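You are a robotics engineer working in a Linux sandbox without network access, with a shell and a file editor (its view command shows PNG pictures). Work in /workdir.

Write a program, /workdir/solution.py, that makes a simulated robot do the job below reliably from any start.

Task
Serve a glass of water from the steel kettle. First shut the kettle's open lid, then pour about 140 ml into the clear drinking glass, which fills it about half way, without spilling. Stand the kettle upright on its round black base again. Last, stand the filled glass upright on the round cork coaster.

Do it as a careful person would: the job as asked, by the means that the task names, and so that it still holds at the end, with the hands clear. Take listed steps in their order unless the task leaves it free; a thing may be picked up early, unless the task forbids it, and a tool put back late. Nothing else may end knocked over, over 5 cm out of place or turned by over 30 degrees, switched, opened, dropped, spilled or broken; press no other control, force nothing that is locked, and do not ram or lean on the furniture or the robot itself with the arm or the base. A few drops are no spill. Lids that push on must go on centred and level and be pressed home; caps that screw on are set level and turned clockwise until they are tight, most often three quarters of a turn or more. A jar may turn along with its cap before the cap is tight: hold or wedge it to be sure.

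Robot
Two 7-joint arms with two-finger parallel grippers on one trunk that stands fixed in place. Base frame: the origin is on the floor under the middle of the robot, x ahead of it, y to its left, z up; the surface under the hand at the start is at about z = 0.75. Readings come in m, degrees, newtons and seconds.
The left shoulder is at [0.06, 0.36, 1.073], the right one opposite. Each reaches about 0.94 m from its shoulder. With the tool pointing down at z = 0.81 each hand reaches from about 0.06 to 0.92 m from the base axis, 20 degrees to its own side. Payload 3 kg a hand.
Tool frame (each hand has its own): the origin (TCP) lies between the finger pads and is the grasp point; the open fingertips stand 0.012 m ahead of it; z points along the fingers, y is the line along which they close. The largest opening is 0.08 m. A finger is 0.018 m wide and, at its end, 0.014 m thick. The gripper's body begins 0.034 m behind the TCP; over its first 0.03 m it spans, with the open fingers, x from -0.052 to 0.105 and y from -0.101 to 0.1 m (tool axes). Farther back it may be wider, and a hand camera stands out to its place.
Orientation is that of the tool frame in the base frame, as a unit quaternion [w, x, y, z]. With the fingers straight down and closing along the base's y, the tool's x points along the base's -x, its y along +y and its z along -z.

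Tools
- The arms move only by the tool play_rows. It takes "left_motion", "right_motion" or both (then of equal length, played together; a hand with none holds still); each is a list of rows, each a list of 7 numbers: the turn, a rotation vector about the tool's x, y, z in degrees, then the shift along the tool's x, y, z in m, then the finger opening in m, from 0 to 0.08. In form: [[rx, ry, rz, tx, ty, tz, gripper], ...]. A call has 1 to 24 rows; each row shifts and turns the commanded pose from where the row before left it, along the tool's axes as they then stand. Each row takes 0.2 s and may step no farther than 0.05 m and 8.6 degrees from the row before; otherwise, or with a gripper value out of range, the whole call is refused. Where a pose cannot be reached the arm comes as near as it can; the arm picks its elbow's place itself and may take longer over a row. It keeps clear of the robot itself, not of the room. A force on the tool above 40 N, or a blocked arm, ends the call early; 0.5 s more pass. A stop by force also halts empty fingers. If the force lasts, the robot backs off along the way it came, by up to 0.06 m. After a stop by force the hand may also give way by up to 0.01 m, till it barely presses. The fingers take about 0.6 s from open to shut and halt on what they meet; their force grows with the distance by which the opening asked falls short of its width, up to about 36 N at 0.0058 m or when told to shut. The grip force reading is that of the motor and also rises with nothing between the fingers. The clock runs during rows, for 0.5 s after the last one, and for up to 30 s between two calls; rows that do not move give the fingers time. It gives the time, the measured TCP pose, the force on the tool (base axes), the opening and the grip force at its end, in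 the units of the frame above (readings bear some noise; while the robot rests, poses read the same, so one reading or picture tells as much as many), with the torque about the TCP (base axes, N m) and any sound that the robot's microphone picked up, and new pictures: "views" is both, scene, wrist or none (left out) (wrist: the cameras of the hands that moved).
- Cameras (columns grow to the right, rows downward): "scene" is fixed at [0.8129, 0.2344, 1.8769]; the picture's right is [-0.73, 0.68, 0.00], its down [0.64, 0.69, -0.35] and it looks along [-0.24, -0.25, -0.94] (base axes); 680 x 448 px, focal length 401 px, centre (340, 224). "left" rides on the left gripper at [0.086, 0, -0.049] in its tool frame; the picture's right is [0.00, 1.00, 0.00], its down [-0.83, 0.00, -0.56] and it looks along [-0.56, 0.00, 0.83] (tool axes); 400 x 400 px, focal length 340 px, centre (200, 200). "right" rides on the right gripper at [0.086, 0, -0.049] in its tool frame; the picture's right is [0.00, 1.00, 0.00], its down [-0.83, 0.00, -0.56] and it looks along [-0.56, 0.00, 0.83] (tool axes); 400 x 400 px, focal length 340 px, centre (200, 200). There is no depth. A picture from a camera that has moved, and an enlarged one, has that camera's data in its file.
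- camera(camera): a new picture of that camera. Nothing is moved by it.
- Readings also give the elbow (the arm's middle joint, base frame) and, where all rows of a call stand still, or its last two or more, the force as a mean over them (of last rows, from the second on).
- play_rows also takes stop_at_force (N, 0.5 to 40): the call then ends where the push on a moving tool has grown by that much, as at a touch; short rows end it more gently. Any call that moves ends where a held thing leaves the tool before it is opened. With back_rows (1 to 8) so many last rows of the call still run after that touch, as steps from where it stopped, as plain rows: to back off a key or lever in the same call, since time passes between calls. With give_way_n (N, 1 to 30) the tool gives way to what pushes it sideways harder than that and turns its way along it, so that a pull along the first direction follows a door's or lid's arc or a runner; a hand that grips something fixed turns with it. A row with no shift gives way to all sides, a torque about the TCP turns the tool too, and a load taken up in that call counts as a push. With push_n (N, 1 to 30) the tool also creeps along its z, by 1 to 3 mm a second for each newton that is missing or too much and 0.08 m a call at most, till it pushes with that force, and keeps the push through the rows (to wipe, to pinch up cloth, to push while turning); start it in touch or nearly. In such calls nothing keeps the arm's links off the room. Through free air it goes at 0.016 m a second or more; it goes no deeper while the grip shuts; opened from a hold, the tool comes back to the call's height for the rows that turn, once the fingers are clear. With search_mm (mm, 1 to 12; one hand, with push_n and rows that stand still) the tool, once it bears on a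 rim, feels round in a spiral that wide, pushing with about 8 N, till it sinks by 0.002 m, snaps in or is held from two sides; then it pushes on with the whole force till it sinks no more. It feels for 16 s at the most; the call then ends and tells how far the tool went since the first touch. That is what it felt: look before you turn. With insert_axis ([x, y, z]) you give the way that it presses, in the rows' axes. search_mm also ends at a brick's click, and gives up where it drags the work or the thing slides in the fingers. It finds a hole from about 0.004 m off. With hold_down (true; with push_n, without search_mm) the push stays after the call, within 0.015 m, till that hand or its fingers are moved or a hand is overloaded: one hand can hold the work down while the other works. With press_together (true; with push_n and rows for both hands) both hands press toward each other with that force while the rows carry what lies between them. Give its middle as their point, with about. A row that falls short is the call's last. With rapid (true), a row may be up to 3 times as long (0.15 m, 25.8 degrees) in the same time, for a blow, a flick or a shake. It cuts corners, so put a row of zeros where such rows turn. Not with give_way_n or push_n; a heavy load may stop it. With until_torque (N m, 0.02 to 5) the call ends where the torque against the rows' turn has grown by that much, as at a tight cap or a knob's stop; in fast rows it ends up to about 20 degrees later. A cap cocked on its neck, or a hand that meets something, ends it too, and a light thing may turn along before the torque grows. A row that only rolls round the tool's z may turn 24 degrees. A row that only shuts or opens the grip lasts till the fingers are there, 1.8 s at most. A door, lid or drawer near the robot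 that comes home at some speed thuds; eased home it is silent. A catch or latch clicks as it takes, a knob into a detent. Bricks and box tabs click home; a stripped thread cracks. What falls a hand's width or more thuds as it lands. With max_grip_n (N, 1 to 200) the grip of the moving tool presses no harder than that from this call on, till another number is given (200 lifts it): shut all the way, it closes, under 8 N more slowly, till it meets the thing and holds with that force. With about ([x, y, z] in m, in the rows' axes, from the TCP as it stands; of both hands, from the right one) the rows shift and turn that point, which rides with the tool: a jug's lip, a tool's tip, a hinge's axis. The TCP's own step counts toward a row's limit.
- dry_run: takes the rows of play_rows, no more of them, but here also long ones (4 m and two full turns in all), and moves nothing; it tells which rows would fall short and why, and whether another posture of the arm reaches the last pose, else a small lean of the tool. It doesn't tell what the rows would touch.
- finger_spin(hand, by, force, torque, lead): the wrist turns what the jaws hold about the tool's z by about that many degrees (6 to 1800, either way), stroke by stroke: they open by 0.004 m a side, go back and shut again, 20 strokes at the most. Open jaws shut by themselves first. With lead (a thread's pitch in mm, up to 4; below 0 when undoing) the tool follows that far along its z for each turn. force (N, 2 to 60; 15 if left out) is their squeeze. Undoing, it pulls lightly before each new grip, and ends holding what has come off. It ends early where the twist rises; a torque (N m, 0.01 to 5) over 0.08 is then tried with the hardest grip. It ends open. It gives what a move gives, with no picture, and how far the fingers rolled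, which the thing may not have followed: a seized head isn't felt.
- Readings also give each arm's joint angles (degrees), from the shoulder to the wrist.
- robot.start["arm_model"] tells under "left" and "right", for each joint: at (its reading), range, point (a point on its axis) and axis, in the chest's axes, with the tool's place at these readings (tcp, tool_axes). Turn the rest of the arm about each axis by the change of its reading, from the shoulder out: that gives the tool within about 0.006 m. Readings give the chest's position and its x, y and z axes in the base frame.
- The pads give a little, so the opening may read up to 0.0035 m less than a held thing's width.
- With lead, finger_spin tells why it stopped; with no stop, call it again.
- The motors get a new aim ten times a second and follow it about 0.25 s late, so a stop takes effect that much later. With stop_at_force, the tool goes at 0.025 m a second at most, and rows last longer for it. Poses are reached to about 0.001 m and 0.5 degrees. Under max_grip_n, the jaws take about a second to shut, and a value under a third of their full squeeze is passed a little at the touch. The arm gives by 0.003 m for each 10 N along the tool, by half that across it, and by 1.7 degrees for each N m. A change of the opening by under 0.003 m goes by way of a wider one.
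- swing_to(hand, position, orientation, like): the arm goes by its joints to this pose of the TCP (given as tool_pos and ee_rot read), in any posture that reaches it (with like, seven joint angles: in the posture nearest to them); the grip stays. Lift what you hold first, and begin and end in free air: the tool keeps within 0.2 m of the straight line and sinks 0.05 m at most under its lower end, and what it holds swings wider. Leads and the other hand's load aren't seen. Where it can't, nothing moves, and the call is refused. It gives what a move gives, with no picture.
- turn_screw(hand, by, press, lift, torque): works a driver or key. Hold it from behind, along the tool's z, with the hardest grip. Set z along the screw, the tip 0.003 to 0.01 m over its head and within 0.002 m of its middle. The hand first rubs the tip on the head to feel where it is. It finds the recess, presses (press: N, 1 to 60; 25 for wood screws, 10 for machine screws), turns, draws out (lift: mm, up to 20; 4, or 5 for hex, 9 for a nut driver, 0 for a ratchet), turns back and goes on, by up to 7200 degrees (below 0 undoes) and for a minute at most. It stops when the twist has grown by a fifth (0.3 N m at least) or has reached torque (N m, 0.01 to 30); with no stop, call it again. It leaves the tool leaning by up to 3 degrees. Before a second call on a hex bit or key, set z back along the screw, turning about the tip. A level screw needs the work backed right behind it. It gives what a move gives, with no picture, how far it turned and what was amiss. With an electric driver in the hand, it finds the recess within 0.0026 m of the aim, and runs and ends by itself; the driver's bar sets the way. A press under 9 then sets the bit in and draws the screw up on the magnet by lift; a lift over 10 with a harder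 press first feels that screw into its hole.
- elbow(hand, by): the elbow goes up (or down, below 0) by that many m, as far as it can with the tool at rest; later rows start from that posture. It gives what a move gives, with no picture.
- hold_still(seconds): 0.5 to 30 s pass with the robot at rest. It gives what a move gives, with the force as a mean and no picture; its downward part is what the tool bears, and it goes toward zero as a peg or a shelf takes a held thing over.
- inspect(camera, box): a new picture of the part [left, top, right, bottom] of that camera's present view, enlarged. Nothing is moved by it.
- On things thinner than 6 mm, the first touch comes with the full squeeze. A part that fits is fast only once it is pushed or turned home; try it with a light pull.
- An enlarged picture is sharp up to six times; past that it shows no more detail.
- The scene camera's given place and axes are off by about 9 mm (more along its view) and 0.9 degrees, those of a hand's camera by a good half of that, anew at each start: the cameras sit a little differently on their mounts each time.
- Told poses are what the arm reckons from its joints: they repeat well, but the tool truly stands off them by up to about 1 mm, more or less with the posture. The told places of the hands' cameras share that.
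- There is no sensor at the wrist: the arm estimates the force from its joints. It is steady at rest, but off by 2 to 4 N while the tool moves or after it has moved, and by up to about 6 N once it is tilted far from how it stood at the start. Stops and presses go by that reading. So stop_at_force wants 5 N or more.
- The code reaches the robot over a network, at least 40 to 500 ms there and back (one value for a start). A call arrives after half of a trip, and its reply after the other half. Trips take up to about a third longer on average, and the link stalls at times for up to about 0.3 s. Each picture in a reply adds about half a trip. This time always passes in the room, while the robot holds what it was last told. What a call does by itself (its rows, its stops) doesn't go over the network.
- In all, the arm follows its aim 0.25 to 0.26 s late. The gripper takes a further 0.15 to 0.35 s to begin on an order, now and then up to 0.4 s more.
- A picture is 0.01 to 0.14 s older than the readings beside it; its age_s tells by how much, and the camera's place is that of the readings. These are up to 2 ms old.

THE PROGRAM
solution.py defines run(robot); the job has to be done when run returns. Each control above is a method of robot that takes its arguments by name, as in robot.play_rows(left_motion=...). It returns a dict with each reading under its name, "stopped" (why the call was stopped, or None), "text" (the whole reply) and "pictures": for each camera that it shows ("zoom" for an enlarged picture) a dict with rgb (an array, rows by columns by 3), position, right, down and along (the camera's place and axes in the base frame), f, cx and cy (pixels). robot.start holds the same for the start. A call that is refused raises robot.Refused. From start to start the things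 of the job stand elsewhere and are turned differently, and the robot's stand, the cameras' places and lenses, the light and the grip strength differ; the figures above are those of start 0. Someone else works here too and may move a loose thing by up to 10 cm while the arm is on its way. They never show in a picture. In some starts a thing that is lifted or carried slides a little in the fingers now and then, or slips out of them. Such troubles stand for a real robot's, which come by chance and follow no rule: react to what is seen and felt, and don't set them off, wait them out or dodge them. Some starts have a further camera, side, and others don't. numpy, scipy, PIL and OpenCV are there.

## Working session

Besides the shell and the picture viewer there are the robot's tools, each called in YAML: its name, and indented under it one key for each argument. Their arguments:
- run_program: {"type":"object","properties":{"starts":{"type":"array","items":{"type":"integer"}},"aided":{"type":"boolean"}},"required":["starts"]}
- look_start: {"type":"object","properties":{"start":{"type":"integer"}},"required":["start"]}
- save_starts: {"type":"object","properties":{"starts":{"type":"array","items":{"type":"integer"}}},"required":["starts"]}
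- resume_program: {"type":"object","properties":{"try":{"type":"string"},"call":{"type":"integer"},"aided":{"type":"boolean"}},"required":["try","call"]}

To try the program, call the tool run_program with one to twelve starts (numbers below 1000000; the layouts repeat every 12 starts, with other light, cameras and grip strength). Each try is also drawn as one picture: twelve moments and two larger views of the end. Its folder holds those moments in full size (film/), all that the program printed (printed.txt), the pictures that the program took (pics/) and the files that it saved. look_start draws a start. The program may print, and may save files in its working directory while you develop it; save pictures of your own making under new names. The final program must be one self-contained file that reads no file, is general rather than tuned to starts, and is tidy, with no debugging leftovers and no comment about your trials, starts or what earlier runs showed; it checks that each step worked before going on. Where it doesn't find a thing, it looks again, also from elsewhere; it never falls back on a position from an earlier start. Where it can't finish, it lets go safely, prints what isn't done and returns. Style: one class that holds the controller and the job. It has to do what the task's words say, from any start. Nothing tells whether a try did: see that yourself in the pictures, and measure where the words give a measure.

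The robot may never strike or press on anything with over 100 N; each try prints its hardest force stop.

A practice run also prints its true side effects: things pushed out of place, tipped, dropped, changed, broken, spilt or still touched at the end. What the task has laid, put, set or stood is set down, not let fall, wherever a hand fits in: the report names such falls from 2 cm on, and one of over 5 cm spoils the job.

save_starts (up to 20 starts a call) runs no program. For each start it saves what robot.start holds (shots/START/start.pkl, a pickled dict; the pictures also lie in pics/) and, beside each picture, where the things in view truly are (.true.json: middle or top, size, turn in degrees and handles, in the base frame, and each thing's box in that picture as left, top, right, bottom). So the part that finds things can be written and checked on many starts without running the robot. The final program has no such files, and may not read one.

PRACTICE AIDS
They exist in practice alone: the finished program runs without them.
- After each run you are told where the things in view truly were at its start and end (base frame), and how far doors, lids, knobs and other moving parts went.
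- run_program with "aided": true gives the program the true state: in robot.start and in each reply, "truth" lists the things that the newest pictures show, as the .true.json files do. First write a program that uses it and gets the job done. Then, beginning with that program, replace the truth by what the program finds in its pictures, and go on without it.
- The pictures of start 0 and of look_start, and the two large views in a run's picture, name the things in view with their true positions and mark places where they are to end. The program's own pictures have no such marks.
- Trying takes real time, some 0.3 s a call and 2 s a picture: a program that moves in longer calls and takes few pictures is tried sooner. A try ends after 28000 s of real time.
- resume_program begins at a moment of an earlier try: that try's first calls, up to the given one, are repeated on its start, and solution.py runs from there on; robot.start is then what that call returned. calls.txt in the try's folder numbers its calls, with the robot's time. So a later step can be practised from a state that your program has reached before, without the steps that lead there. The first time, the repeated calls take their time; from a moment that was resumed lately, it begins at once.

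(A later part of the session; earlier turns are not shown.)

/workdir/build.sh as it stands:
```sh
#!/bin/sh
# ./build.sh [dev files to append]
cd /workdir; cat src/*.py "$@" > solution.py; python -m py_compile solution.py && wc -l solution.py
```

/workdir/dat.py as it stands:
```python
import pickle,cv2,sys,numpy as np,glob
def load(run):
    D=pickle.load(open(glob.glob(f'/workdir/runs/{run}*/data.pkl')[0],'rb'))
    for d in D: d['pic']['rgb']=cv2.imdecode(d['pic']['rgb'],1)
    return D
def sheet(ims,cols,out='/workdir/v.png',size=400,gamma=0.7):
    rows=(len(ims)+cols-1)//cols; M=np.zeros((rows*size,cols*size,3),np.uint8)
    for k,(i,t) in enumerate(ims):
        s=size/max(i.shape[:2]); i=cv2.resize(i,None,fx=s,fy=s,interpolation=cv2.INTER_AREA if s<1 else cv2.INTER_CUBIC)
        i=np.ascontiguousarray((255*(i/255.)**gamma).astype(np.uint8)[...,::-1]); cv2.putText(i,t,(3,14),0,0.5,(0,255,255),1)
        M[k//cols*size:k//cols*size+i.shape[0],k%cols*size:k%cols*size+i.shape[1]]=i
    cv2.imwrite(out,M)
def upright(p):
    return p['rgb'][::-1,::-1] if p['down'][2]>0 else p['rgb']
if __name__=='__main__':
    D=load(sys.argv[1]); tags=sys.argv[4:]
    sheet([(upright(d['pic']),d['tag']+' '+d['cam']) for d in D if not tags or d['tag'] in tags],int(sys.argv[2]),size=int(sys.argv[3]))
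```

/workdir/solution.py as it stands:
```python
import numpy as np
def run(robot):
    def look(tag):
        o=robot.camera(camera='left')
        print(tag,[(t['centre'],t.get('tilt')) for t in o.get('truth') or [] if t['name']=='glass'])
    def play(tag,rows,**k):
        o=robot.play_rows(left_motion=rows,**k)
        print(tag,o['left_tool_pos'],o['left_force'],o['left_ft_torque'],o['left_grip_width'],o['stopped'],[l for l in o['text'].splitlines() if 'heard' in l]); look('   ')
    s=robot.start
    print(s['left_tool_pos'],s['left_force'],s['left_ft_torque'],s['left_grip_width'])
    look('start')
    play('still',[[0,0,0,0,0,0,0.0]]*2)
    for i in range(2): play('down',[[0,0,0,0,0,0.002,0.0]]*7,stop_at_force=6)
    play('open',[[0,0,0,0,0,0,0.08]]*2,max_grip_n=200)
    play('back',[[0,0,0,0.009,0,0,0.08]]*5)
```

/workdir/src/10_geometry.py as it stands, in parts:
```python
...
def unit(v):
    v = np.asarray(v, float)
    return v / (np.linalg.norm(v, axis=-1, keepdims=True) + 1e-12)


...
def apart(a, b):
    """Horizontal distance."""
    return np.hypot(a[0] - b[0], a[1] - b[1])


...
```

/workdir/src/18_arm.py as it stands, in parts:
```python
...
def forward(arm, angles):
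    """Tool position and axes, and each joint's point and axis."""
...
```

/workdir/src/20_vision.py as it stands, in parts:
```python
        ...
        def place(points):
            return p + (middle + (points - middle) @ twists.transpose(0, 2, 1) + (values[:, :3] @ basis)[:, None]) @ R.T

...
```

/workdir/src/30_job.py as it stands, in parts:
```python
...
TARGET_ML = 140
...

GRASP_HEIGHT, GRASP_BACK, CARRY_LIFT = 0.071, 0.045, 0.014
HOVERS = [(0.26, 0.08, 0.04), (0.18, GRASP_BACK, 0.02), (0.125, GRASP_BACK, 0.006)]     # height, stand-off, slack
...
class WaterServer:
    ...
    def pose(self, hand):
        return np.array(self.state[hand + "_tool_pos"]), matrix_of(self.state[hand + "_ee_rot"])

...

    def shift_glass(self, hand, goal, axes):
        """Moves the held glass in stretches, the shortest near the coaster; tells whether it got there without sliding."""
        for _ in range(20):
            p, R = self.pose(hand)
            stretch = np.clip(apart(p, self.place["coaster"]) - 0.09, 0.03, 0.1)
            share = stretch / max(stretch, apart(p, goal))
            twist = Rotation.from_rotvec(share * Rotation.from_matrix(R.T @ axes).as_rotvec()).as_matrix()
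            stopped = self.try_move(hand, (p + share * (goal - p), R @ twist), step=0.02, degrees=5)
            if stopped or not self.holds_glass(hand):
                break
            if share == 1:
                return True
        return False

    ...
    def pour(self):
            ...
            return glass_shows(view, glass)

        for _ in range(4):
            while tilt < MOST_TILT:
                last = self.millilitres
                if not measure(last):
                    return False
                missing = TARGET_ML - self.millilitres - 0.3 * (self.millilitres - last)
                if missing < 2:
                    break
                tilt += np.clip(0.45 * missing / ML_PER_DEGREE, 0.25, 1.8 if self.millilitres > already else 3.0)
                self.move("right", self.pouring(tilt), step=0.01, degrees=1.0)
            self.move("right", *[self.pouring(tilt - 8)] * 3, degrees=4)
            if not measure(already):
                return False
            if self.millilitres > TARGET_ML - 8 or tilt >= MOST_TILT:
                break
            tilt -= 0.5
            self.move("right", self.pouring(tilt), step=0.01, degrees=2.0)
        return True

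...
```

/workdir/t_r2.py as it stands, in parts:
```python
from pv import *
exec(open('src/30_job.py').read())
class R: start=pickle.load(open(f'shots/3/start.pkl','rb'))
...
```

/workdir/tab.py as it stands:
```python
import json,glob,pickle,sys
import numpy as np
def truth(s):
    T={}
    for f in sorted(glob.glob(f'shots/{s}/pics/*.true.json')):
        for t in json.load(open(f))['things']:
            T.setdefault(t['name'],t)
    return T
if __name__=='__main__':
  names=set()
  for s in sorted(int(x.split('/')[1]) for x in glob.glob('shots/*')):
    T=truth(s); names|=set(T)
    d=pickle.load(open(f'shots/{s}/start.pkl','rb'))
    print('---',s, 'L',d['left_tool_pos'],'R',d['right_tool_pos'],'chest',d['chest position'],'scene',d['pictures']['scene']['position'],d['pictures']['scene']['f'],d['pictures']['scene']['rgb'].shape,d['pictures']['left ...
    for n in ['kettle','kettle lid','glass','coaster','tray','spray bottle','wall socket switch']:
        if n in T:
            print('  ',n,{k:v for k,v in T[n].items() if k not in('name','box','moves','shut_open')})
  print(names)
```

```bash
cd /workdir && python - <<'E'
s=open('src/30_job.py').read()
old=s[s.index('    def shift_glass'):s.index('            share = stretch')]
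new='''    def shift_glass(self, hand, goal, axes):
        """Moves the held glass in stretches; tells whether it got there without sliding.

        A glass that slides down drags on the desk, so the stretches are short where it could
        push the coaster, and in the direction in which it could swing between the fingers.
        """
        for _ in range(40):
            p, R = self.pose(hand)
            stretch = min(max(apart(p, self.place["coaster"]) - 0.09, 0.03),
                          0.025 / max(0.25, abs(unit(goal - p) @ R[:, 0])))
'''
s=s.replace(old,new)
s=s.replace("CARRY_LIFT = 0.071, 0.045, 0.014","CARRY_LIFT = 0.071, 0.045, 0.011")
s=s.replace("if missing < 2:","if missing < 7:").replace("self.millilitres > TARGET_ML - 8 or","self.millilitres > TARGET_ML - 10 or")
open('src/30_job.py','w').write(s)
E
sed -n '/def shift_glass/,/return False/p' src/30_job.py; python mock.py | grep -v Served | cut -c1-150 && ./build.sh dev/trace.py
```

```text
    def shift_glass(self, hand, goal, axes):
        """Moves the held glass in stretches; tells whether it got there without sliding.

        A glass that slides down drags on the desk, so the stretches are short where it could
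        push the coaster, and in the direction in which it could swing between the fingers.
        """
        for _ in range(40):
            p, R = self.pose(hand)
            stretch = min(max(apart(p, self.place["coaster"]) - 0.09, 0.03),
                          0.025 / max(0.25, abs(unit(goal - p) @ R[:, 0])))
            share = stretch / max(stretch, apart(p, goal))
            twist = Rotation.from_rotvec(share * Rotation.from_matrix(R.T @ axes).as_rotvec()).as_matrix()
            stopped = self.try_move(hand, (p + share * (goal - p), R @ twist), step=0.02, degrees=5)
            if stopped or not self.holds_glass(hand):
                break
            if share == 1:
                return True
        return False
   start 0 t 193 kettle t 50 calls 104 pics 43 ml 132 glass off 0.000 kettle off 0.000 wall margin 0.082 []
   start 1 t 187 kettle t 50 calls 101 pics 42 ml 132 glass off 0.000 kettle off 0.000 wall margin 0.044 []
   start 2 t 179 kettle t 50 calls 93 pics 41 ml 132 glass off 0.000 kettle off 0.000 wall margin 0.076 []
   start 3 t 185 kettle t 50 calls 99 pics 41 ml 132 glass off 0.000 kettle off 0.000 wall margin 0.034 []
   start 4 t 193 kettle t 50 calls 104 pics 43 ml 132 glass off 0.000 kettle off 0.000 wall margin 0.058 []
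   start 5 t 199 kettle t 50 calls 108 pics 43 ml 132 glass off 0.000 kettle off 0.000 wall margin 0.058 []
   start 6 t 201 kettle t 50 calls 110 pics 43 ml 132 glass off 0.000 kettle off 0.000 wall margin 0.054 []
   start 7 t 196 kettle t 50 calls 106 pics 43 ml 132 glass off 0.000 kettle off 0.000 wall margin 0.059 []
   start 8 t 190 kettle t 50 calls 102 pics 43 ml 132 glass off 0.000 kettle off 0.000 wall margin 0.059 []
   start 9 t 179 kettle t 50 calls 96 pics 41 ml 132 glass off 0.000 kettle off 0.000 wall margin 0.058 []
   start 10 t 179 kettle t 50 calls 96 pics 41 ml 132 glass off 0.000 kettle off 0.000 wall margin 0.049 []
   start 11 t 188 kettle t 50 calls 102 pics 41 ml 132 glass off 0.000 kettle off 0.000 wall margin 0.052 []
--- events
   start 0 t 221 kettle t 50 calls 118 pics 46 ml 132 glass off 0.000 kettle off 0.000 wall margin 0.079 ['event near glass', 'pinch']
   start 7 t 224 kettle t 50 calls 123 pics 48 ml 132 glass off 0.007 kettle off 0.000 wall margin 0.059 ['event near coaster']
   start 3 t 216 kettle t 50 calls 116 pics 47 ml 132 glass off 0.007 kettle off 0.000 wall margin 0.034 ['event near coaster']
   start 4 t 226 kettle t 50 calls 125 pics 51 ml 132 glass off 0.000 kettle off 0.000 wall margin 0.058 ['event carry', 'event carry full']
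   start 5 t 258 kettle t 69 calls 132 pics 53 ml 132 glass off 0.000 kettle off 0.000 wall margin 0.055 ['event tilting']
   start 6 t 303 kettle t 95 calls 159 pics 68 ml 133 glass off 0.000 kettle off 0.000 wall margin 0.054 ['event pouring']
   start 2 t 179 kettle t 49 calls 93 pics 41 ml 132 glass off 0.000 kettle off 0.000 wall margin 0.076 ['event miss handle']
1186 solution.py
```

```bash
cd /workdir && sed -i 's/if missing < 7:/if missing < 5:/; s/self.millilitres > TARGET_ML - 10 or/self.millilitres > TARGET_ML - 8 or/' src/30_job.py && ./build.sh dev/trace.py
```

```text
1186 solution.py
```

run_program:
  starts: [28,35,36,37,38,39,41,42,43,44,45,46]
  aided: true

```text
start 28: the program ran to its end; ended at 176 s after 145 calls; force stops 0; side effects: none; picture: runs/023_start28/film.png
truly, at the start (base frame, m): kettle lid middle [0.832, 0.001, 0.996], turned to 79.9 degrees (shut 0.0, open 80.0); kettle middle [0.832, 0.008, 0.858], turned -93.0 degrees; glass middle [0.46, 0.268, 0.8], turned 42.0 degrees; coaster top [0.362, 0.011, 0.756], turned -163.0 degrees; spray trigger middle [0.686, -0.23, 0.917], turned to -0.0 degrees (shut 0.0, open 20.0)
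truly, at the end (base frame, m): kettle lid middle [0.831, 0.04, 0.942], turned to -0.0 degrees (shut 0.0, open 80.0); kettle middle [0.831, 0.013, 0.858], turned -90.0 degrees; glass middle [0.361, 0.013, 0.806], turned 42.0 degrees
truly, parts that move: kettle lid turns from 0 (shut) to 80 (open) degrees: 79.9 at the start, -0 to 79.9 on the way, -0 at the end; spray trigger turns from 0 (shut) to 20 (open) degrees: -0 at the start, -0 to -0 on the way, -0 at the end; kettle switch turns from 0 (shut) to 14 (open) degrees: 0 at the start, 0 to 0 on the way, 0 at the end; kettle socket switch turns from 0 (shut) to 14 (open) degrees: 14 at the start, 14 to 14 on the way, 14 at the end; left desk drawer slides from 0 (shut) to 350 (open) mm: 0 at the start, 0 to 0 on the way, 0 at the end
Served about 146 ml.
t 175.8 real 1063

start 35: the program ran to its end; ended at 168 s after 142 calls; force stops 0; side effects: none; picture: runs/023_start35/film.png
truly, at the start (base frame, m): kettle lid middle [0.832, 0.001, 0.996], turned to 79.9 degrees (shut 0.0, open 80.0); kettle middle [0.832, 0.008, 0.858], turned -93.0 degrees; glass middle [0.639, 0.432, 0.8], turned -120.0 degrees; coaster top [0.39, 0.104, 0.756], turned 172.0 degrees; wall socket switch middle [0.419, 0.541, 1.076], turned to 0.0 degrees (shut 0.0, open 14.0); spray trigger middle [0.686, -0.23, 0.917], turned to -0.0 degrees (shut 0.0, open 20.0); kettle switch middle [0.828, -0.066, 0.947], turned to 0.0 degrees (shut 0.0, open 14.0); spray bottle middle [0.665, -0.236, 0.853], turned -165.0 degrees; coiled cord middle [0.773, 0.491, 1.014]; red cloth middle [0.682, -0.131, 0.761], its own corners [[0.625, -0.186, 0.756], [0.609, -0.174, 0.757], [0.744, -0.171, 0.759], [0.758,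 -0.164, 0.756]], 43% lying open; tray middle [0.71, -0.167, 0.759], turned -93.0 degrees
truly, at the end (base frame, m): kettle lid middle [0.831, 0.04, 0.942], turned to -0.0 degrees (shut 0.0, open 80.0); kettle middle [0.83, 0.013, 0.858], turned -92.0 degrees; glass middle [0.386, 0.105, 0.806], turned -119.0 degrees; wall socket switch middle [0.419, 0.541, 1.076], turned to 0.0 degrees (shut 0.0, open 14.0)
truly, parts that move: kettle lid turns from 0 (shut) to 80 (open) degrees: 79.9 at the start, -0 to 79.9 on the way, -0 at the end; wall socket switch turns from 0 (shut) to 14 (open) degrees: 0 at the start, 0 to 0 on the way, 0 at the end; spray trigger turns from 0 (shut) to 20 (open) degrees: -0 at the start, -0 to -0 on the way, -0 at the end; kettle switch turns from 0 (shut) to 14 (open) degrees: 0 at the start, 0 to 0 on the way, 0 at the end; kettle socket switch turns from 0 (shut) to 14 (open) degrees: 14 at the start, 14 to 14 on the way, 14 at the end; left desk drawer slides from 0 (shut) to 350 (open) mm: 0 at the start, 0 to 0 on the way, 0 at the end
Served about 147 ml.
t 168.0 real 1130

start 36: the program ran to its end; ended at 192 s after 153 calls; force stops 0; side effects: none; picture: runs/023_start36/film.png
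truly, at the start (base frame, m): kettle lid middle [0.832, 0.051, 0.996], turned to 79.9 degrees (shut 0.0, open 80.0); kettle middle [0.832, 0.058, 0.858], turned -93.0 degrees; glass middle [0.755, 0.38, 0.8], turned 98.0 degrees; coaster top [0.35, -0.117, 0.756], turned 128.0 degrees; hair dryer middle [0.81, 0.524, 1.168], turned -89.0 degrees; coiled cord middle [0.773, 0.541, 1.014]; spray trigger middle [0.686, -0.18, 0.917], turned to -0.0 degrees (shut 0.0, open 20.0); hair dryer lead middle [0.773, 0.592, 1.217]; kettle switch middle [0.828, -0.016, 0.947], turned to 0.0 degrees (shut 0.0, open 14.0)
truly, at the end (base frame, m): kettle lid middle [0.833, 0.086, 0.942], turned to -0.0 degrees (shut 0.0, open 80.0); kettle middle [0.833, 0.059, 0.858], turned -90.0 degrees; glass middle [0.35, -0.117, 0.806], turned 103.0 degrees
truly, parts that move: kettle lid turns from 0 (shut) to 80 (open) degrees: 79.9 at the start, -0 to 79.9 on the way, -0 at the end; spray trigger turns from 0 (shut) to 20 (open) degrees: -0 at the start, -0 to -0 on the way, -0 at the end; kettle switch turns from 0 (shut) to 14 (open) degrees: 0 at the start, 0 to 0 on the way, 0 at the end; kettle socket switch turns from 0 (shut) to 14 (open) degrees: 14 at the start, 14 to 14 on the way, 14 at the end; left desk drawer slides from 0 (shut) to 350 (open) mm: 0 at the start, 0 to 0 on the way, 0 at the end; middle desk drawer slides from 0 (shut) to 350 (open) mm: 0 at the start, 0 to 0 on the way, 0 at the end
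Served about 139 ml.
t 192.0 real 1107

start 37: the program ran to its end; ended at 182 s after 143 calls; force stops 0; side effects: none; picture: runs/023_start37/film.png
truly, at the start (base frame, m): kettle lid middle [0.882, 0.001, 0.996], turned to 79.9 degrees (shut 0.0, open 80.0); kettle middle [0.882, 0.008, 0.858], turned -93.0 degrees; glass middle [0.576, -0.026, 0.8], turned 12.0 degrees; coaster top [0.399, 0.196, 0.756], turned -74.0 degrees; hair dryer middle [0.86, 0.474, 1.168], turned -89.0 degrees; coiled cord middle [0.823, 0.491, 1.014]; spray bottle middle [0.715, -0.236, 0.853], turned -165.0 degrees; kettle switch middle [0.878, -0.066, 0.947], turned to 0.0 degrees (shut 0.0, open 14.0)
truly, at the end (base frame, m): kettle lid middle [0.885, 0.04, 0.942], turned to -0.0 degrees (shut 0.0, open 80.0); kettle middle [0.883, 0.013, 0.858], turned -92.0 degrees; glass middle [0.399, 0.195, 0.806], turned 12.0 degrees; coaster top [0.399, 0.196, 0.756], turned -74.0 degrees
truly, parts that move: kettle lid turns from 0 (shut) to 80 (open) degrees: 79.9 at the start, -0 to 79.9 on the way, -0 at the end; kettle switch turns from 0 (shut) to 14 (open) degrees: 0 at the start, 0 to 0 on the way, 0 at the end; spray trigger turns from 0 (shut) to 20 (open) degrees: -0 at the start, -0 to -0 on the way, -0 at the end; kettle socket switch turns from 0 (shut) to 14 (open) degrees: 14 at the start, 14 to 14 on the way, 14 at the end; left desk drawer slides from 0 (shut) to 350 (open) mm: 0 at the start, 0 to 0 on the way, 0 at the end; middle desk drawer slides from 0 (shut) to 350 (open) mm: 0 at the start, 0 to 0 on the way, 0 at the end
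Served about 139 ml.
t 181.5 real 1074

start 38: the program ran to its end; ended at 166 s after 142 calls; force stops 0; side effects: none; picture: runs/023_start38/film.png
truly, at the start (base frame, m): kettle lid middle [0.832, 0.051, 0.996], turned to 79.9 degrees (shut 0.0, open 80.0); kettle middle [0.832, 0.058, 0.858], turned -93.0 degrees; glass middle [0.577, 0.441, 0.8], turned 5.0 degrees; coaster top [0.519, 0.217, 0.756], turned -156.0 degrees; wall socket switch middle [0.419, 0.591, 1.076], turned to 0.0 degrees (shut 0.0, open 14.0); kettle switch middle [0.828, -0.016, 0.947], turned to 0.0 degrees (shut 0.0, open 14.0); spray bottle middle [0.665, -0.186, 0.853], turned -165.0 degrees; hair dryer switch middle [0.801, 0.513, 1.128], slid to -0.0 (shut 0.0, open 0.012); hair dryer lead middle [0.773, 0.592, 1.217]; hair dryer middle [0.81, 0.524, 1.168], turned -89.0 degrees; coiled cord middle [0.773, 0.541, 1.014]; red cloth middle [0.682, -0.081, 0.761], its own corners [[0.625, -0.136, 0.756], [0.609, -0.124, 0.757], [0.744, -0.121, 0.759], [0.758, -0.114, 0.756]], 43% lying open; tray middle [0.71, -0.117, 0.759], turned -93.0 degrees
truly, at the end (base frame, m): kettle lid middle [0.833, 0.088, 0.942], turned to -0.0 degrees (shut 0.0, open 80.0); kettle middle [0.833, 0.06, 0.858], turned -89.0 degrees; glass middle [0.52, 0.218, 0.806], turned 13.0 degrees; wall socket switch middle [0.419, 0.591, 1.076], turned to 0.0 degrees (shut 0.0, open 14.0)
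truly, parts that move: kettle lid turns from 0 (shut) to 80 (open) degrees: 79.9 at the start, -0 to 79.9 on the way, -0 at the end; wall socket switch turns from 0 (shut) to 14 (open) degrees: 0 at the start, 0 to 0 on the way, 0 at the end; kettle switch turns from 0 (shut) to 14 (open) degrees: 0 at the start, 0 to 0 on the way, 0 at the end; hair dryer switch slides from 0 (shut) to 12 (open) mm: -0 at the start, -0 to -0 on the way, -0 at the end; spray trigger turns from 0 (shut) to 20 (open) degrees: -0 at the start, -0 to -0 on the way, -0 at the end; kettle socket switch turns from 0 (shut) to 14 (open) degrees: 14 at the start, 14 to 14 on the way, 14 at the end; left desk drawer slides from 0 (shut) to 350 (open) mm: 0 at the start, 0 to 0 on the way, 0 at the end
Served about 150 ml.
t 165.9 real 1098

start 39: the program ran to its end; ended at 119 s after 83 calls; force stops 0; side effects: none; picture: runs/023_start39/film.png
truly, at the start (base frame, m): kettle lid middle [0.782, 0.001, 0.996], turned to 79.9 degrees (shut 0.0, open 80.0); kettle middle [0.782, 0.008, 0.858], turned -93.0 degrees; glass middle [0.503, 0.398, 0.8], turned 148.0 degrees; coaster top [0.367, 0.161, 0.756], turned 43.0 degrees; hair dryer middle [0.76, 0.474, 1.168], turned -89.0 degrees; coiled cord middle [0.723, 0.491, 1.014]; spray trigger middle [0.636, -0.23, 0.917], turned to -0.0 degrees (shut 0.0, open 20.0); kettle switch middle [0.778, -0.066, 0.947], turned to 0.0 degrees (shut 0.0, open 14.0); spray bottle middle [0.615, -0.236, 0.853], turned -165.0 degrees
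truly, at the end (base frame, m): kettle lid middle [0.784, 0.035, 0.942], turned to -0.0 degrees (shut 0.0, open 80.0); kettle middle [0.782, 0.008, 0.858], turned -93.0 degrees; glass middle [0.594, 0.195, 0.8], turned 120.0 degrees; coaster top [0.367, 0.161, 0.756], turned 43.0 degrees; hair dryer lead middle [0.723, 0.542, 1.217]; hair dryer middle [0.76, 0.474, 1.168], turned -89.0 degrees
truly, parts that move: kettle lid turns from 0 (shut) to 80 (open) degrees: 79.9 at the start, -0 to 79.9 on the way, -0 at the end; spray trigger turns from 0 (shut) to 20 (open) degrees: -0 at the start, -0 to -0 on the way, -0 at the end; kettle switch turns from 0 (shut) to 14 (open) degrees: 0 at the start, 0 to 0 on the way, 0 at the end; kettle socket switch turns from 0 (shut) to 14 (open) degrees: 14 at the start, 14 to 14 on the way, 14 at the end; left desk drawer slides from 0 (shut) to 350 (open) mm: 0 at the start, 0 to 0 on the way, 0 at the end
Stopped: it found no way there; nothing moved
Not done: pour the water, stand the kettle on its base, stand the glass on the coaster.
t 118.6 real 247

start 41: the program ran to its end; ended at 196 s after 149 calls; force stops 0; side effects: none; picture: runs/023_start41/film.png
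truly, at the start (base frame, m): kettle lid middle [0.882, 0.001, 0.996], turned to 79.9 degrees (shut 0.0, open 80.0); kettle middle [0.882, 0.008, 0.858], turned -93.0 degrees; glass middle [0.496, 0.009, 0.8], turned 168.0 degrees; coaster top [0.462, -0.205, 0.756], turned 145.0 degrees; spray trigger middle [0.736, -0.23, 0.917], turned to -0.0 degrees (shut 0.0, open 20.0); hair dryer middle [0.86, 0.474, 1.168], turned -89.0 degrees; spray bottle middle [0.715, -0.236, 0.853], turned -165.0 degrees; coiled cord middle [0.823, 0.491, 1.014]; coaster middle [0.462, -0.205, 0.753], turned 145.0 degrees; red cloth middle [0.732, -0.131, 0.761], its own corners [[0.675, -0.186, 0.756], [0.659, -0.174, 0.757], [0.794, -0.171, 0.759], [0.808, -0.164, 0.756]], 43% lying open; kettle switch middle [0.878, -0.066, 0.947], turned to 0.0 degrees (shut 0.0, open 14.0)
truly, at the end (base frame, m): kettle lid middle [0.881, 0.04, 0.942], turned to -0.0 degrees (shut 0.0, open 80.0); kettle middle [0.88, 0.012, 0.858], turned -91.0 degrees; glass middle [0.464, -0.204, 0.806], turned 168.0 degrees; coaster top [0.462, -0.205, 0.756], turned 145.0 degrees
truly, parts that move: kettle lid turns from 0 (shut) to 80 (open) degrees: 79.9 at the start, -0 to 79.9 on the way, -0 at the end; spray trigger turns from 0 (shut) to 20 (open) degrees: -0 at the start, -0 to -0 on the way, -0 at the end; kettle switch turns from 0 (shut) to 14 (open) degrees: 0 at the start, 0 to 0 on the way, 0 at the end; kettle socket switch turns from 0 (shut) to 14 (open) degrees: 14 at the start, 14 to 14 on the way, 14 at the end; left desk drawer slides from 0 (shut) to 350 (open) mm: 0 at the start, 0 to 0 on the way, 0 at the end
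Served about 146 ml.
t 196.2 real 1209

start 42: the program ran to its end; ended at 206 s after 175 calls; force stops 0; side effects: none; picture: runs/023_start42/film.png
truly, at the start (base frame, m): kettle lid middle [0.882, 0.001, 0.996], turned to 79.9 degrees (shut 0.0, open 80.0); kettle middle [0.882, 0.008, 0.858], turned -93.0 degrees; glass middle [0.432, 0.281, 0.8], turned -147.0 degrees; coaster top [0.39, -0.136, 0.756], turned -9.0 degrees; wall socket switch middle [0.469, 0.541, 1.076], turned to 0.0 degrees (shut 0.0, open 14.0); spray trigger middle [0.736, -0.23, 0.917], turned to -0.0 degrees (shut 0.0, open 20.0); kettle switch middle [0.878, -0.066, 0.947], turned to 0.0 degrees (shut 0.0, open 14.0); spray bottle middle [0.715, -0.236, 0.853], turned -165.0 degrees; coiled cord middle [0.823, 0.491, 1.014]; red cloth middle [0.732, -0.131, 0.761], its own corners [[0.675, -0.186, 0.756], [0.659, -0.175, 0.757], [0.794, -0.171, 0.759], [0.808, -0.164, 0.756]], 43% lying open; hair dryer middle [0.86, 0.474, 1.168], turned -89.0 degrees; hair dryer lead middle [0.823, 0.542, 1.217]; tray middle [0.76, -0.167, 0.759], turned -93.0 degrees
truly, at the end (base frame, m): kettle lid middle [0.883, 0.04, 0.942], turned to -0.0 degrees (shut 0.0, open 80.0); kettle middle [0.883, 0.013, 0.858], turned -90.0 degrees; glass middle [0.387, -0.135, 0.806], turned -154.0 degrees
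truly, parts that move: kettle lid turns from 0 (shut) to 80 (open) degrees: 79.9 at the start, -0 to 79.9 on the way, -0 at the end; wall socket switch turns from 0 (shut) to 14 (open) degrees: 0 at the start, 0 to 0 on the way, 0 at the end; spray trigger turns from 0 (shut) to 20 (open) degrees: -0 at the start, -0 to -0 on the way, -0 at the end; kettle switch turns from 0 (shut) to 14 (open) degrees: 0 at the start, 0 to 0 on the way, 0 at the end; kettle socket switch turns from 0 (shut) to 14 (open) degrees: 14 at the start, 14 to 14 on the way, 14 at the end; left desk drawer slides from 0 (shut) to 350 (open) mm: 0 at the start, 0 to 0 on the way, 0 at the end; middle desk drawer slides from 0 (shut) to 350 (open) mm: 0 at the start, 0 to 0 on the way, 0 at the end
Served about 150 ml.
t 206.0 real 1204

start 43: the program ran to its end; ended at 212 s after 156 calls; force stops 0; side effects: none; picture: runs/023_start43/film.png
truly, at the start (base frame, m): kettle lid middle [0.832, 0.001, 0.996], turned to 79.9 degrees (shut 0.0, open 80.0); kettle middle [0.832, 0.008, 0.858], turned -93.0 degrees; glass middle [0.464, 0.186, 0.8], turned 104.0 degrees; coaster top [0.432, -0.272, 0.756], turned -36.0 degrees; spray trigger middle [0.686, -0.23, 0.917], turned to -0.0 degrees (shut 0.0, open 20.0); kettle switch middle [0.828, -0.066, 0.947], turned to 0.0 degrees (shut 0.0, open 14.0); spray bottle middle [0.665, -0.236, 0.853], turned -165.0 degrees; red cloth middle [0.682, -0.131, 0.761], its own corners [[0.625, -0.186, 0.756], [0.609, -0.174, 0.757], [0.744, -0.171, 0.759], [0.758, -0.164, 0.756]], 43% lying open; coaster middle [0.432, -0.272, 0.753], turned -36.0 degrees; tray middle [0.71, -0.167, 0.759], turned -93.0 degrees
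truly, at the end (base frame, m): kettle lid middle [0.83, 0.038, 0.942], turned to -0.0 degrees (shut 0.0, open 80.0); kettle middle [0.83, 0.011, 0.858], turned -89.0 degrees; glass middle [0.434, -0.271, 0.806], turned 112.0 degrees; coaster top [0.432, -0.272, 0.756], turned -36.0 degrees
truly, parts that move: kettle lid turns from 0 (shut) to 80 (open) degrees: 79.9 at the start, -0 to 79.9 on the way, -0 at the end; spray trigger turns from 0 (shut) to 20 (open) degrees: -0 at the start, -0 to -0 on the way, -0 at the end; kettle switch turns from 0 (shut) to 14 (open) degrees: 0 at the start, 0 to 0 on the way, 0 at the end; kettle socket switch turns from 0 (shut) to 14 (open) degrees: 14 at the start, 14 to 14 on the way, 14 at the end; left desk drawer slides from 0 (shut) to 350 (open) mm: 0 at the start, 0 to 0 on the way, 0 at the end
Served about 139 ml.
t 212.2 real 1225

start 44: the program ran to its end; ended at 180 s after 143 calls; force stops 0; side effects: none; picture: runs/023_start44/film.png
truly, at the start (base frame, m): kettle lid middle [0.832, 0.001, 0.996], turned to 79.9 degrees (shut 0.0, open 80.0); kettle middle [0.832, 0.008, 0.858], turned -93.0 degrees; glass middle [0.755, 0.3, 0.8], turned 35.0 degrees; coaster top [0.464, -0.107, 0.756], turned 115.0 degrees; coiled cord middle [0.773, 0.491, 1.014]; spray trigger middle [0.686, -0.23, 0.917], turned to -0.0 degrees (shut 0.0, open 20.0); wall socket switch middle [0.419, 0.541, 1.076], turned to 0.0 degrees (shut 0.0, open 14.0); spray bottle middle [0.665, -0.236, 0.853], turned -165.0 degrees; coaster middle [0.464, -0.107, 0.753], turned 115.0 degrees; kettle switch middle [0.828, -0.066, 0.947], turned to 0.0 degrees (shut 0.0, open 14.0); red cloth middle [0.682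, -0.131, 0.761], its own corners [[0.625, -0.186, 0.756], [0.609, -0.174, 0.757], [0.744, -0.171, 0.759], [0.758, -0.164, 0.756]], 43% lying open; tray middle [0.71, -0.167, 0.759], turned -93.0 degrees
truly, at the end (base frame, m): kettle lid middle [0.834, 0.036, 0.942], turned to -0.0 degrees (shut 0.0, open 80.0); kettle middle [0.834, 0.009, 0.858], turned -89.0 degrees; glass middle [0.466, -0.106, 0.806], turned 35.0 degrees; coaster top [0.464, -0.107, 0.756], turned 115.0 degrees; wall socket switch middle [0.419, 0.541, 1.076], turned to 0.0 degrees (shut 0.0, open 14.0)
truly, parts that move: kettle lid turns from 0 (shut) to 80 (open) degrees: 79.9 at the start, -0 to 79.9 on the way, -0 at the end; spray trigger turns from 0 (shut) to 20 (open) degrees: -0 at the start, -0 to -0 on the way, -0 at the end; wall socket switch turns from 0 (shut) to 14 (open) degrees: 0 at the start, 0 to 0 on the way, 0 at the end; kettle switch turns from 0 (shut) to 14 (open) degrees: 0 at the start, 0 to 0 on the way, 0 at the end; kettle socket switch turns from 0 (shut) to 14 (open) degrees: 14 at the start, 14 to 14 on the way, 14 at the end; left desk drawer slides from 0 (shut) to 350 (open) mm: 0 at the start, 0 to 0 on the way, 0 at the end; middle desk drawer slides from 0 (shut) to 350 (open) mm: 0 at the start, 0 to 0 on the way, 0 at the end
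Served about 142 ml.
t 179.9 real 1082

start 45: the program ran to its end; ended at 197 s after 137 calls; force stops 0; side effects: none; picture: runs/023_start45/film.png
truly, at the start (base frame, m): kettle lid middle [0.832, 0.001, 0.996], turned to 79.9 degrees (shut 0.0, open 80.0); kettle middle [0.832, 0.008, 0.858], turned -93.0 degrees; glass middle [0.712, 0.269, 0.8], turned -56.0 degrees; coaster top [0.348, 0.093, 0.756], turned 0.0 degrees; spray trigger middle [0.686, -0.23, 0.917], turned to -0.0 degrees (shut 0.0, open 20.0); coiled cord middle [0.773, 0.491, 1.014]; kettle switch middle [0.828, -0.066, 0.947], turned to 0.0 degrees (shut 0.0, open 14.0); spray bottle middle [0.665, -0.236, 0.853], turned -165.0 degrees; red cloth middle [0.682, -0.131, 0.761], its own corners [[0.625, -0.186, 0.756], [0.609, -0.174, 0.757], [0.744, -0.171, 0.759], [0.758, -0.164, 0.756]], 43% lying open; tray middle [0.71, -0.167, 0.759], turned -93.0 degrees
truly, at the end (base frame, m): kettle lid middle [0.833, 0.035, 0.942], turned to -0.0 degrees (shut 0.0, open 80.0); kettle middle [0.833, 0.008, 0.858], turned -88.0 degrees; glass middle [0.349, 0.092, 0.806], turned -55.0 degrees; coaster top [0.348, 0.093, 0.756], turned 0.0 degrees
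truly, parts that move: kettle lid turns from 0 (shut) to 80 (open) degrees: 79.9 at the start, -0 to 79.9 on the way, -0 at the end; spray trigger turns from 0 (shut) to 20 (open) degrees: -0 at the start, -0 to -0 on the way, -0 at the end; kettle switch turns from 0 (shut) to 14 (open) degrees: 0 at the start, 0 to 0 on the way, 0 at the end; kettle socket switch turns from 0 (shut) to 14 (open) degrees: 14 at the start, 14 to 14 on the way, 14 at the end; left desk drawer slides from 0 (shut) to 350 (open) mm: 0 at the start, 0 to 0 on the way, 0 at the end
Served about 148 ml.
t 196.6 real 1212

start 46: the program ran to its end; ended at 167 s after 139 calls; force stops 0; side effects: none; picture: runs/023_start46/film.png
truly, at the start (base frame, m): kettle lid middle [0.832, 0.001, 0.996], turned to 79.9 degrees (shut 0.0, open 80.0); kettle middle [0.832, 0.008, 0.858], turned -93.0 degrees; glass middle [0.499, 0.256, 0.8], turned -149.0 degrees; coaster top [0.515, 0.104, 0.756], turned -66.0 degrees; hair dryer middle [0.81, 0.474, 1.168], turned -89.0 degrees; coiled cord middle [0.773, 0.491, 1.014]; spray trigger middle [0.686, -0.23, 0.917], turned to -0.0 degrees (shut 0.0, open 20.0); kettle switch middle [0.828, -0.066, 0.947], turned to 0.0 degrees (shut 0.0, open 14.0); spray bottle middle [0.665, -0.236, 0.853], turned -165.0 degrees; red cloth middle [0.682, -0.131, 0.761], its own corners [[0.625, -0.186, 0.756], [0.609, -0.174, 0.757], [0.744, -0.171, 0.759], [0.758, -0.164, 0.756]], 43% lying open; tray middle [0.71, -0.167, 0.759], turned -93.0 degrees
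truly, at the end (base frame, m): kettle lid middle [0.833, 0.035, 0.942], turned to -0.0 degrees (shut 0.0, open 80.0); kettle middle [0.834, 0.008, 0.858], turned -89.0 degrees; glass middle [0.513, 0.103, 0.806], turned -149.0 degrees; coaster top [0.515, 0.104, 0.756], turned -66.0 degrees
truly, parts that move: kettle lid turns from 0 (shut) to 80 (open) degrees: 79.9 at the start, -0 to 79.9 on the way, -0 at the end; spray trigger turns from 0 (shut) to 20 (open) degrees: -0 at the start, -0 to -0 on the way, -0 at the end; kettle switch turns from 0 (shut) to 14 (open) degrees: 0 at the start, 0 to 0 on the way, 0 at the end; kettle socket switch turns from 0 (shut) to 14 (open) degrees: 14 at the start, 14 to 14 on the way, 14 at the end; left desk drawer slides from 0 (shut) to 350 (open) mm: 0 at the start, 0 to 0 on the way, 0 at the end
Served about 149 ml.
t 167.3 real 1055
```

```bash
cd /workdir; tail -32 runs/023_start39/trace.txt | sed -e 's/bring_glass\///' | cut -c1-170; python summ.py 023 | grep -v lip | cut -c1-200; python - <<'E'
import pickle,numpy as np
L=pickle.load(open('/workdir/runs/023_start39/log.pkl','rb'))
for l in L[-10:]:
    if 'left_tool_pos' in l: print(l['n'],l['who'],l['left_joint angles'],l['right_joint angles'],l['kw'].get('like') and np.round(l['kw']['like']))
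E
```

```text
  80.6 #54 play_ l hover [0.4913, 0.3654, 0.8746] F [-0.1, 1.3, 0.2] w 0.0797 
  80.6 #55 pic17 left hover 
  80.6       find_round rim_score ([0.4897 0.41   0.75  ] 0.538)
  82.1 #56 play_ l grasp_glass [0.4903, 0.3647, 0.8216] F [0.1, -0.8, 1.5] w 0.0797 
  84.0 #57 play_ l grasp_glass [0.4889, 0.4105, 0.8196] F [0.8, -0.5, -0.8] w 0.0797 
  85.4 #58 play_ l grasp_glass/grip [0.4891, 0.4104, 0.8198] F [0.9, -0.7, -0.8] w 0.0756 
  86.6 #59 play_ l carry_glass [0.4891, 0.4099, 0.8327] F [0.5, -0.7, -4.4] w 0.0756 
  87.8 #60 play_ l carry_glass/shift_glass [0.4893, 0.3854, 0.8319] F [-0.8, 1.5, -3.7] w 0.0756 
  88.8 #61 play_ l carry_glass/shift_glass [0.4894, 0.3598, 0.8315] F [1.4, 0.8, -3.5] w 0.0756 
  89.8 #62 play_ l carry_glass/shift_glass [0.4898, 0.335, 0.832] F [0.5, 1.6, -3.7] w 0.0756 
  90.8 #63 play_ l carry_glass/shift_glass [0.4891, 0.3095, 0.8321] F [0.0, 2.1, -3.3] w 0.0756 
  91.9 #64 play_ l carry_glass/shift_glass [0.4889, 0.2838, 0.8321] F [0.3, 1.7, -3.3] w 0.0756 
  92.9 #65 play_ l carry_glass/shift_glass [0.4898, 0.2576, 0.8316] F [-1.3, 0.7, -2.5] w 0.0756 
  94.0 #66 play_ l carry_glass/shift_glass [0.4889, 0.231, 0.8321] F [-0.3, 0.2, -2.3] w 0.0756 
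  95.0 #67 play_ l carry_glass/shift_glass [0.4889, 0.2028, 0.8321] F [-0.4, 1.5, -2.3] w 0.0756 
  95.8 #68 play_ l carry_glass/shift_glass [0.4895, 0.196, 0.8321] F [-0.7, 1.8, -3.1] w 0.0756 
  96.9 #69 play_ l carry_glass/shift_glass [0.5265, 0.1951, 0.8316] F [-1.1, -0.6, -3.6] w 0.0756 
  98.1 #70 play_ l carry_glass/shift_glass [0.5765, 0.195, 0.832] F [-1.7, -0.4, -3.9] w 0.0756 
  99.0 #71 play_ l carry_glass/shift_glass [0.5926, 0.1959, 0.8322] F [-0.5, -0.9, -3.3] w 0.0756 
 101.3 #72 play_ l set_glass_down [0.5937, 0.1961, 0.8197] F [-0.7, -0.5, -1.3] w 0.0756 STOP stopped in row 7 (left hand): the force on the tool changed by as much as wa
 102.7 #73 play_ l set_glass_down/release_glass/grip [0.5937, 0.1961, 0.8197] F [-0.6, -0.9, 0.7] w 0.0799 
 104.3 #74 play_ l set_glass_down/release_glass [0.5711, 0.157, 0.8195] F [-0.6, 1.6, 0.0] w 0.0799 
 105.6 #75 play_ l set_glass_down/release_glass/rise [0.5704, 0.1573, 0.9406] F [0.3, -0.6, -1.9] w 0.0799 
 105.6 #76 pic18 left bring_glass  TRUE glass ((0.594, 0.195, 0.8), 0, None)
 105.6       find_round rim_score ([0.5934 0.195  0.75  ] 0.766)
 106.9 #77 play_ l rise [0.5699, 0.1564, 0.9699] F [0.1, -0.2, -0.2] w 0.0799 
 111.7 #78 swing l swing [0.4652, 0.3233, 1.0393] F [0.6, 0.5, 1.2] w 0.0799 
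 113.1 #79 play_ l  [0.4645, 0.3238, 0.9089] F [0.1, 2.0, 1.5] w 0.0799 
 114.1 #80 play_ r take_kettle/face_handle/grip [0.4, -0.4999, 1.2] F [0.5, 0.9, 1.9] w 0.0799 
 114.1 REFUSED swing_to take_kettle/face_handle/swing it found no way there; nothing moved
 115.3 #82 play_ l let_go/rest/rise [0.4645, 0.3242, 0.9697] F [-1.0, 1.1, 1.3] w 0.0799 
 118.6 #83 swing l let_go/rest/swing [0.3802, 0.3003, 1.2502] F [0.8, -0.4, -1.5] w 0.0799 
023_start28 ml [38, 65, 99, 124, 142, 145]
    glass w |76.1 76.1 76.1 76.1 76.1 76.1 76.1 76.1 76.1 76.1 76.1 |76.0 76.0 76.0 76.0 76.0 76.0 76.0 76.0 76.0 76.0 76.0 76.0 76.0 76.0 76.0 76.0
023_start35 ml [22, 48, 80, 104, 123, 143, 146]
    glass w |74.8 74.8 74.8 74.8 74.8 74.8 74.8 74.8 74.8 74.8 74.8 74.8 |76.0 76.0 76.0 76.0 76.0 76.0 76.0 76.0 76.0 76.0 76.0 76.0 76.0 76.0
023_start36 ml [27, 56, 87, 117, 135, 139]
    glass w |74.2 74.2 74.2 74.2 74.2 74.2 74.2 |74.1 74.1 74.1 74.1 74.1 74.1 74.1 74.1 74.1 74.1 74.1 74.1 74.1 74.1 74.1 74.1 74.1
023_start37 ml [29, 53, 73, 105, 131, 139]
    glass w |76.2 75.9 75.9 75.9 75.9 75.9 75.9 76.2 76.2 76.2 |75.9 75.9 75.9 75.9 75.9 75.9 75.9 75.9 75.9 75.9 75.9 75.9 75.9 75.9 75.9
023_start38 ml [31, 61, 95, 120, 141, 150]
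    glass w |74.2 74.2 74.2 74.2 74.2 74.2 74.2 74.2 74.2 74.2 74.2 74.2 74.2 |76.1 76.1 76.1 76.1 76.1 76.1 76.1 76.1
023_start39 ml []
    glass w |75.6 75.6 75.6 75.6 75.6 75.6 75.6 75.6 75.6 75.6 75.6 75.6 75.6 75.6
023_start41 ml [36, 67, 106, 121, 141, 145]
    glass w |76.0 76.0 76.0 76.0 76.0 76.0 76.0 76.0 76.0 76.0 76.0 76.0 |76.3 76.3 76.3 76.3 76.3 76.3 76.3 76.3 76.3 76.3 76.3 76.3 76.3 76.3 76.3 76.3 76.3 76.3 76.3
023_start42 ml [29, 62, 84, 114, 126, 143, 150]
    glass w |75.5 75.5 76.0 |74.1 74.1 74.1 74.1 74.1 74.1 74.1 74.1 74.1 74.1 74.1 74.1 |74.2 74.2 74.2 74.2 74.2 74.2 74.2 74.2 74.2 74.2 74.2 74.2 74.2 74.2 74.2 74.2 74.2 74.2 74.2
023_start43 ml [29, 64, 78, 119, 131, 139]
    glass w |76.2 76.2 76.2 76.2 76.2 76.2 76.2 76.2 76.2 76.2 76.2 76.2 76.2 |76.2 76.2 76.2 76.2 76.2 76.2 76.2 76.2 76.2 76.2 76.2 76.2 76.2 76.2 76.2 76.2 76.2 76.2
023_start44 ml [13, 33, 55, 96, 121, 135, 142]
    glass w |76.0 76.0 76.0 76.0 76.0 76.0 76.0 76.0 76.0 |76.0 76.0 76.0 76.0 76.0 76.0 76.0 76.0 76.0 76.0 76.0 76.0 76.0 76.0 76.0 76.0
023_start45 ml [18, 42, 62, 104, 125, 146, 148]
    glass w |75.0 75.0 75.0 75.0 75.0 75.0 |75.0 75.0 75.0 75.0 75.0 75.0 75.0 75.0 75.0 75.0 75.0 75.0 75.0 75.0 75.0
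023_start46 ml [24, 53, 68, 110, 122, 138, 149]
    glass w |75.1 75.1 75.1 75.1 75.1 75.1 75.1 75.1 75.1 |75.1 75.1 75.1 75.1 75.1 75.1 75.1 75.1 75.1 75.1 75.1 75.1
73 bring_glass/set_glass_down/release_glass/grip [4.5, 26.3, 11.9, 124.9, -10.5, 29.8, 84.5] [-20.2, -34.8, -1.7, 132.9, -0.9, 81.8, 8.4] None
74 bring_glass/set_glass_down/release_glass [8.6, 25.4, 12.3, 126.7, -10.8, 28.9, 89.3] [-20.2, -34.8, -1.7, 132.9, -0.9, 81.8, 8.4] None
75 bring_glass/set_glass_down/release_glass/rise [6.5, 10.5, 15.3, 126.3, -3.9, 43.6, 84.6] [-20.2, -34.8, -1.7, 132.9, -0.9, 81.8, 8.4] None
77 bring_glass/rise [6.4, 7.7, 15.6, 125.1, -2.7, 47.6, 83.8] [-20.2, -34.8, -1.7, 132.9, -0.9, 81.8, 8.4] None
78 swing [-3.7, -31.5, 5.0, 161.2, 51.5, 34.3, -83.5] [-20.2, -34.8, -1.7, 132.9, -0.9, 81.8, 8.4] [ -3. -32.   5. 161.  51.  34. -83.]
79  [8.1, -8.6, -1.9, 159.1, 87.3, 20.7, -120.6] [-20.2, -34.8, -1.7, 132.9, -0.9, 81.8, 8.4] None
80 take_kettle/face_handle/grip [8.2, -8.6, -1.8, 159.0, 87.2, 20.5, -120.4] [-20.2, -34.8, -1.7, 132.9, -0.9, 81.8, 8.4] None
82 let_go/rest/rise [4.7, -20.7, -0.1, 162.5, 65.3, 23.8, -98.3] [-20.2, -34.8, -1.7, 132.9, -0.9, 81.8, 8.4] None
83 let_go/rest/swing [-4.0, -34.8, 9.3, 123.3, 5.9, 100.9, 3.8] [-20.2, -34.8, -1.7, 132.9, -0.9, 81.8, 8.4] [ -4. -35.   9. 123.   6. 101.   4.]
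```

```bash
cd /workdir && cat > t_sw.py <<'E'
from pv import *
def dev(arm,q0,q1):
    P=np.array([forward(arm,q)[0] for q in np.linspace(q0,q1,25)]); d=unit(P[-1]-P[0]); t=np.clip((P-P[0])@d,0,np.linalg.norm(P[-1]-P[0]))
    return np.linalg.norm(P-P[0]-t[:,None]*d,axis=1).max(), min(P[0,2],P[-1,2])-P[:,2].min()
if __name__=='__main__':
  rows={}
  for path in sorted(glob.glob('/workdir/runs/02[03]_*')):
    L=pickle.load(open(path+'/log.pkl','rb')); S=pickle.load(open(path+'/state.pkl','rb')); prev=None
    for l in L:
        if l['call']=='swing_to' and prev:
            h=l['kw']['hand']; a=dev(S['arms'][h],np.array(prev[h+'_joint angles']),np.array(l[h+'_joint angles']))
            rows.setdefault(h[0]+' '+'/'.join(l['who'].split('/')[-3:]),[]).append((*a,l['t']-prev['t']))
            if 'face_handle' in l['who'] and path[-2:] in('t3','27','28'): print(path,prev[h+'_joint angles'],l[h+'_joint angles'],np.round(l['kw']['like']),np.round(a,3))
        if 'left_tool_pos' in l: prev=l
  for k,v in rows.items(): print(k,len(v),np.min(v,0).round(3),np.max(v,0).round(3))
  print(S['arms']['left']['range'].T,S['arms']['right']['range'].T)
E
python t_sw.py; grep -E "find_kettle" runs/023_start39/trace.txt
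```

```text
/workdir/runs/020_start27 [-20.0, -34.6, -1.8, 132.7, -1.0, 82.1, 8.7] [24.0, 7.2, 10.4, 119.3, -82.9, 31.1, 14.2] [ 30.   7.   4. 119. -82.  30.  13.] [0.135 0.   ]
/workdir/runs/020_start28 [-20.2, -34.8, -1.7, 132.9, -1.0, 81.9, 8.7] [27.3, 13.3, 3.9, 111.5, -80.1, 28.2, 9.3] [ 28.  13.   3. 111. -80.  28.  10.] [0.144 0.   ]
/workdir/runs/020_start3 [-20.1, -34.9, -1.7, 133.0, -1.0, 81.7, 8.8] [23.9, 6.8, 10.8, 119.7, -82.1, 31.8, 14.1] [ 30.   7.   4. 120. -82.  31.  14.] [0.133 0.   ]
/workdir/runs/023_start28 [-20.0, -34.7, -1.8, 132.9, -0.9, 81.8, 8.5] [28.1, 13.4, 3.3, 111.3, -80.0, 28.9, 9.4] [ 28.  13.   3. 111. -80.  28.  10.] [0.143 0.   ]
r calibrate/swing 24 [0.001 0.    1.1  ] [0.024 0.    2.   ]
r calibrate/rest/swing 24 [0.044 0.    2.1  ] [0.044 0.    2.5  ]
l shut_lid/scan_for_kettle/swing 27 [0.003 0.    1.4  ] [0.011 0.    3.3  ]
l shut_lid/look_at_lid/swing 48 [0.002 0.    1.8  ] [0.037 0.    3.8  ]
l scan/swing 39 [0.035 0.    2.5  ] [0.064 0.    3.7  ]
l bring_glass/hover/swing 61 [0.001 0.    1.2  ] [0.074 0.    4.   ]
l swing 24 [0.007 0.    3.2  ] [0.021 0.    5.4  ]
r take_kettle/face_handle/swing 23 [0.133 0.    2.6  ] [0.153 0.    3.4  ]
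r rest/swing 23 [0.132 0.    3.2  ] [0.153 0.    4.3  ]
l serve_glass/scan/swing 36 [0.036 0.    2.2  ] [0.054 0.    3.3  ]
l let_go/rest/swing 24 [0.031 0.    2.1  ] [0.129 0.    3.3  ]
l hover/scan/swing 4 [0.031 0.    2.4  ] [0.049 0.    2.9  ]
l bring_glass/draw_out_glass/swing 3 [0.037 0.    3.5  ] [0.045 0.    4.4  ]
l draw_out_glass/scan/swing 3 [0.031 0.    3.1  ] [0.036 0.    3.4  ]
[[-164.  -99. -164.    6. -164.  -33. -209.]
 [ 164.   99.  164.  174.  164.  179.  119.]] [[-164.  -99. -164.    6. -164.  -33. -209.]
 [ 164.   99.  164.  174.  164.  179.  119.]]
  18.7       find_kettle  ([0.7836 0.0354 0.75  ] 284.011 0.511)
  21.9       find_kettle  ([0.7826 0.0353 0.75  ] 86.781 0.677)
  24.3       find_kettle  ([0.784  0.0353 0.75  ] 86.900 0.654)
  36.9       find_kettle  ([0.7834 0.0355 0.75  ] 86.944 0.654)
```

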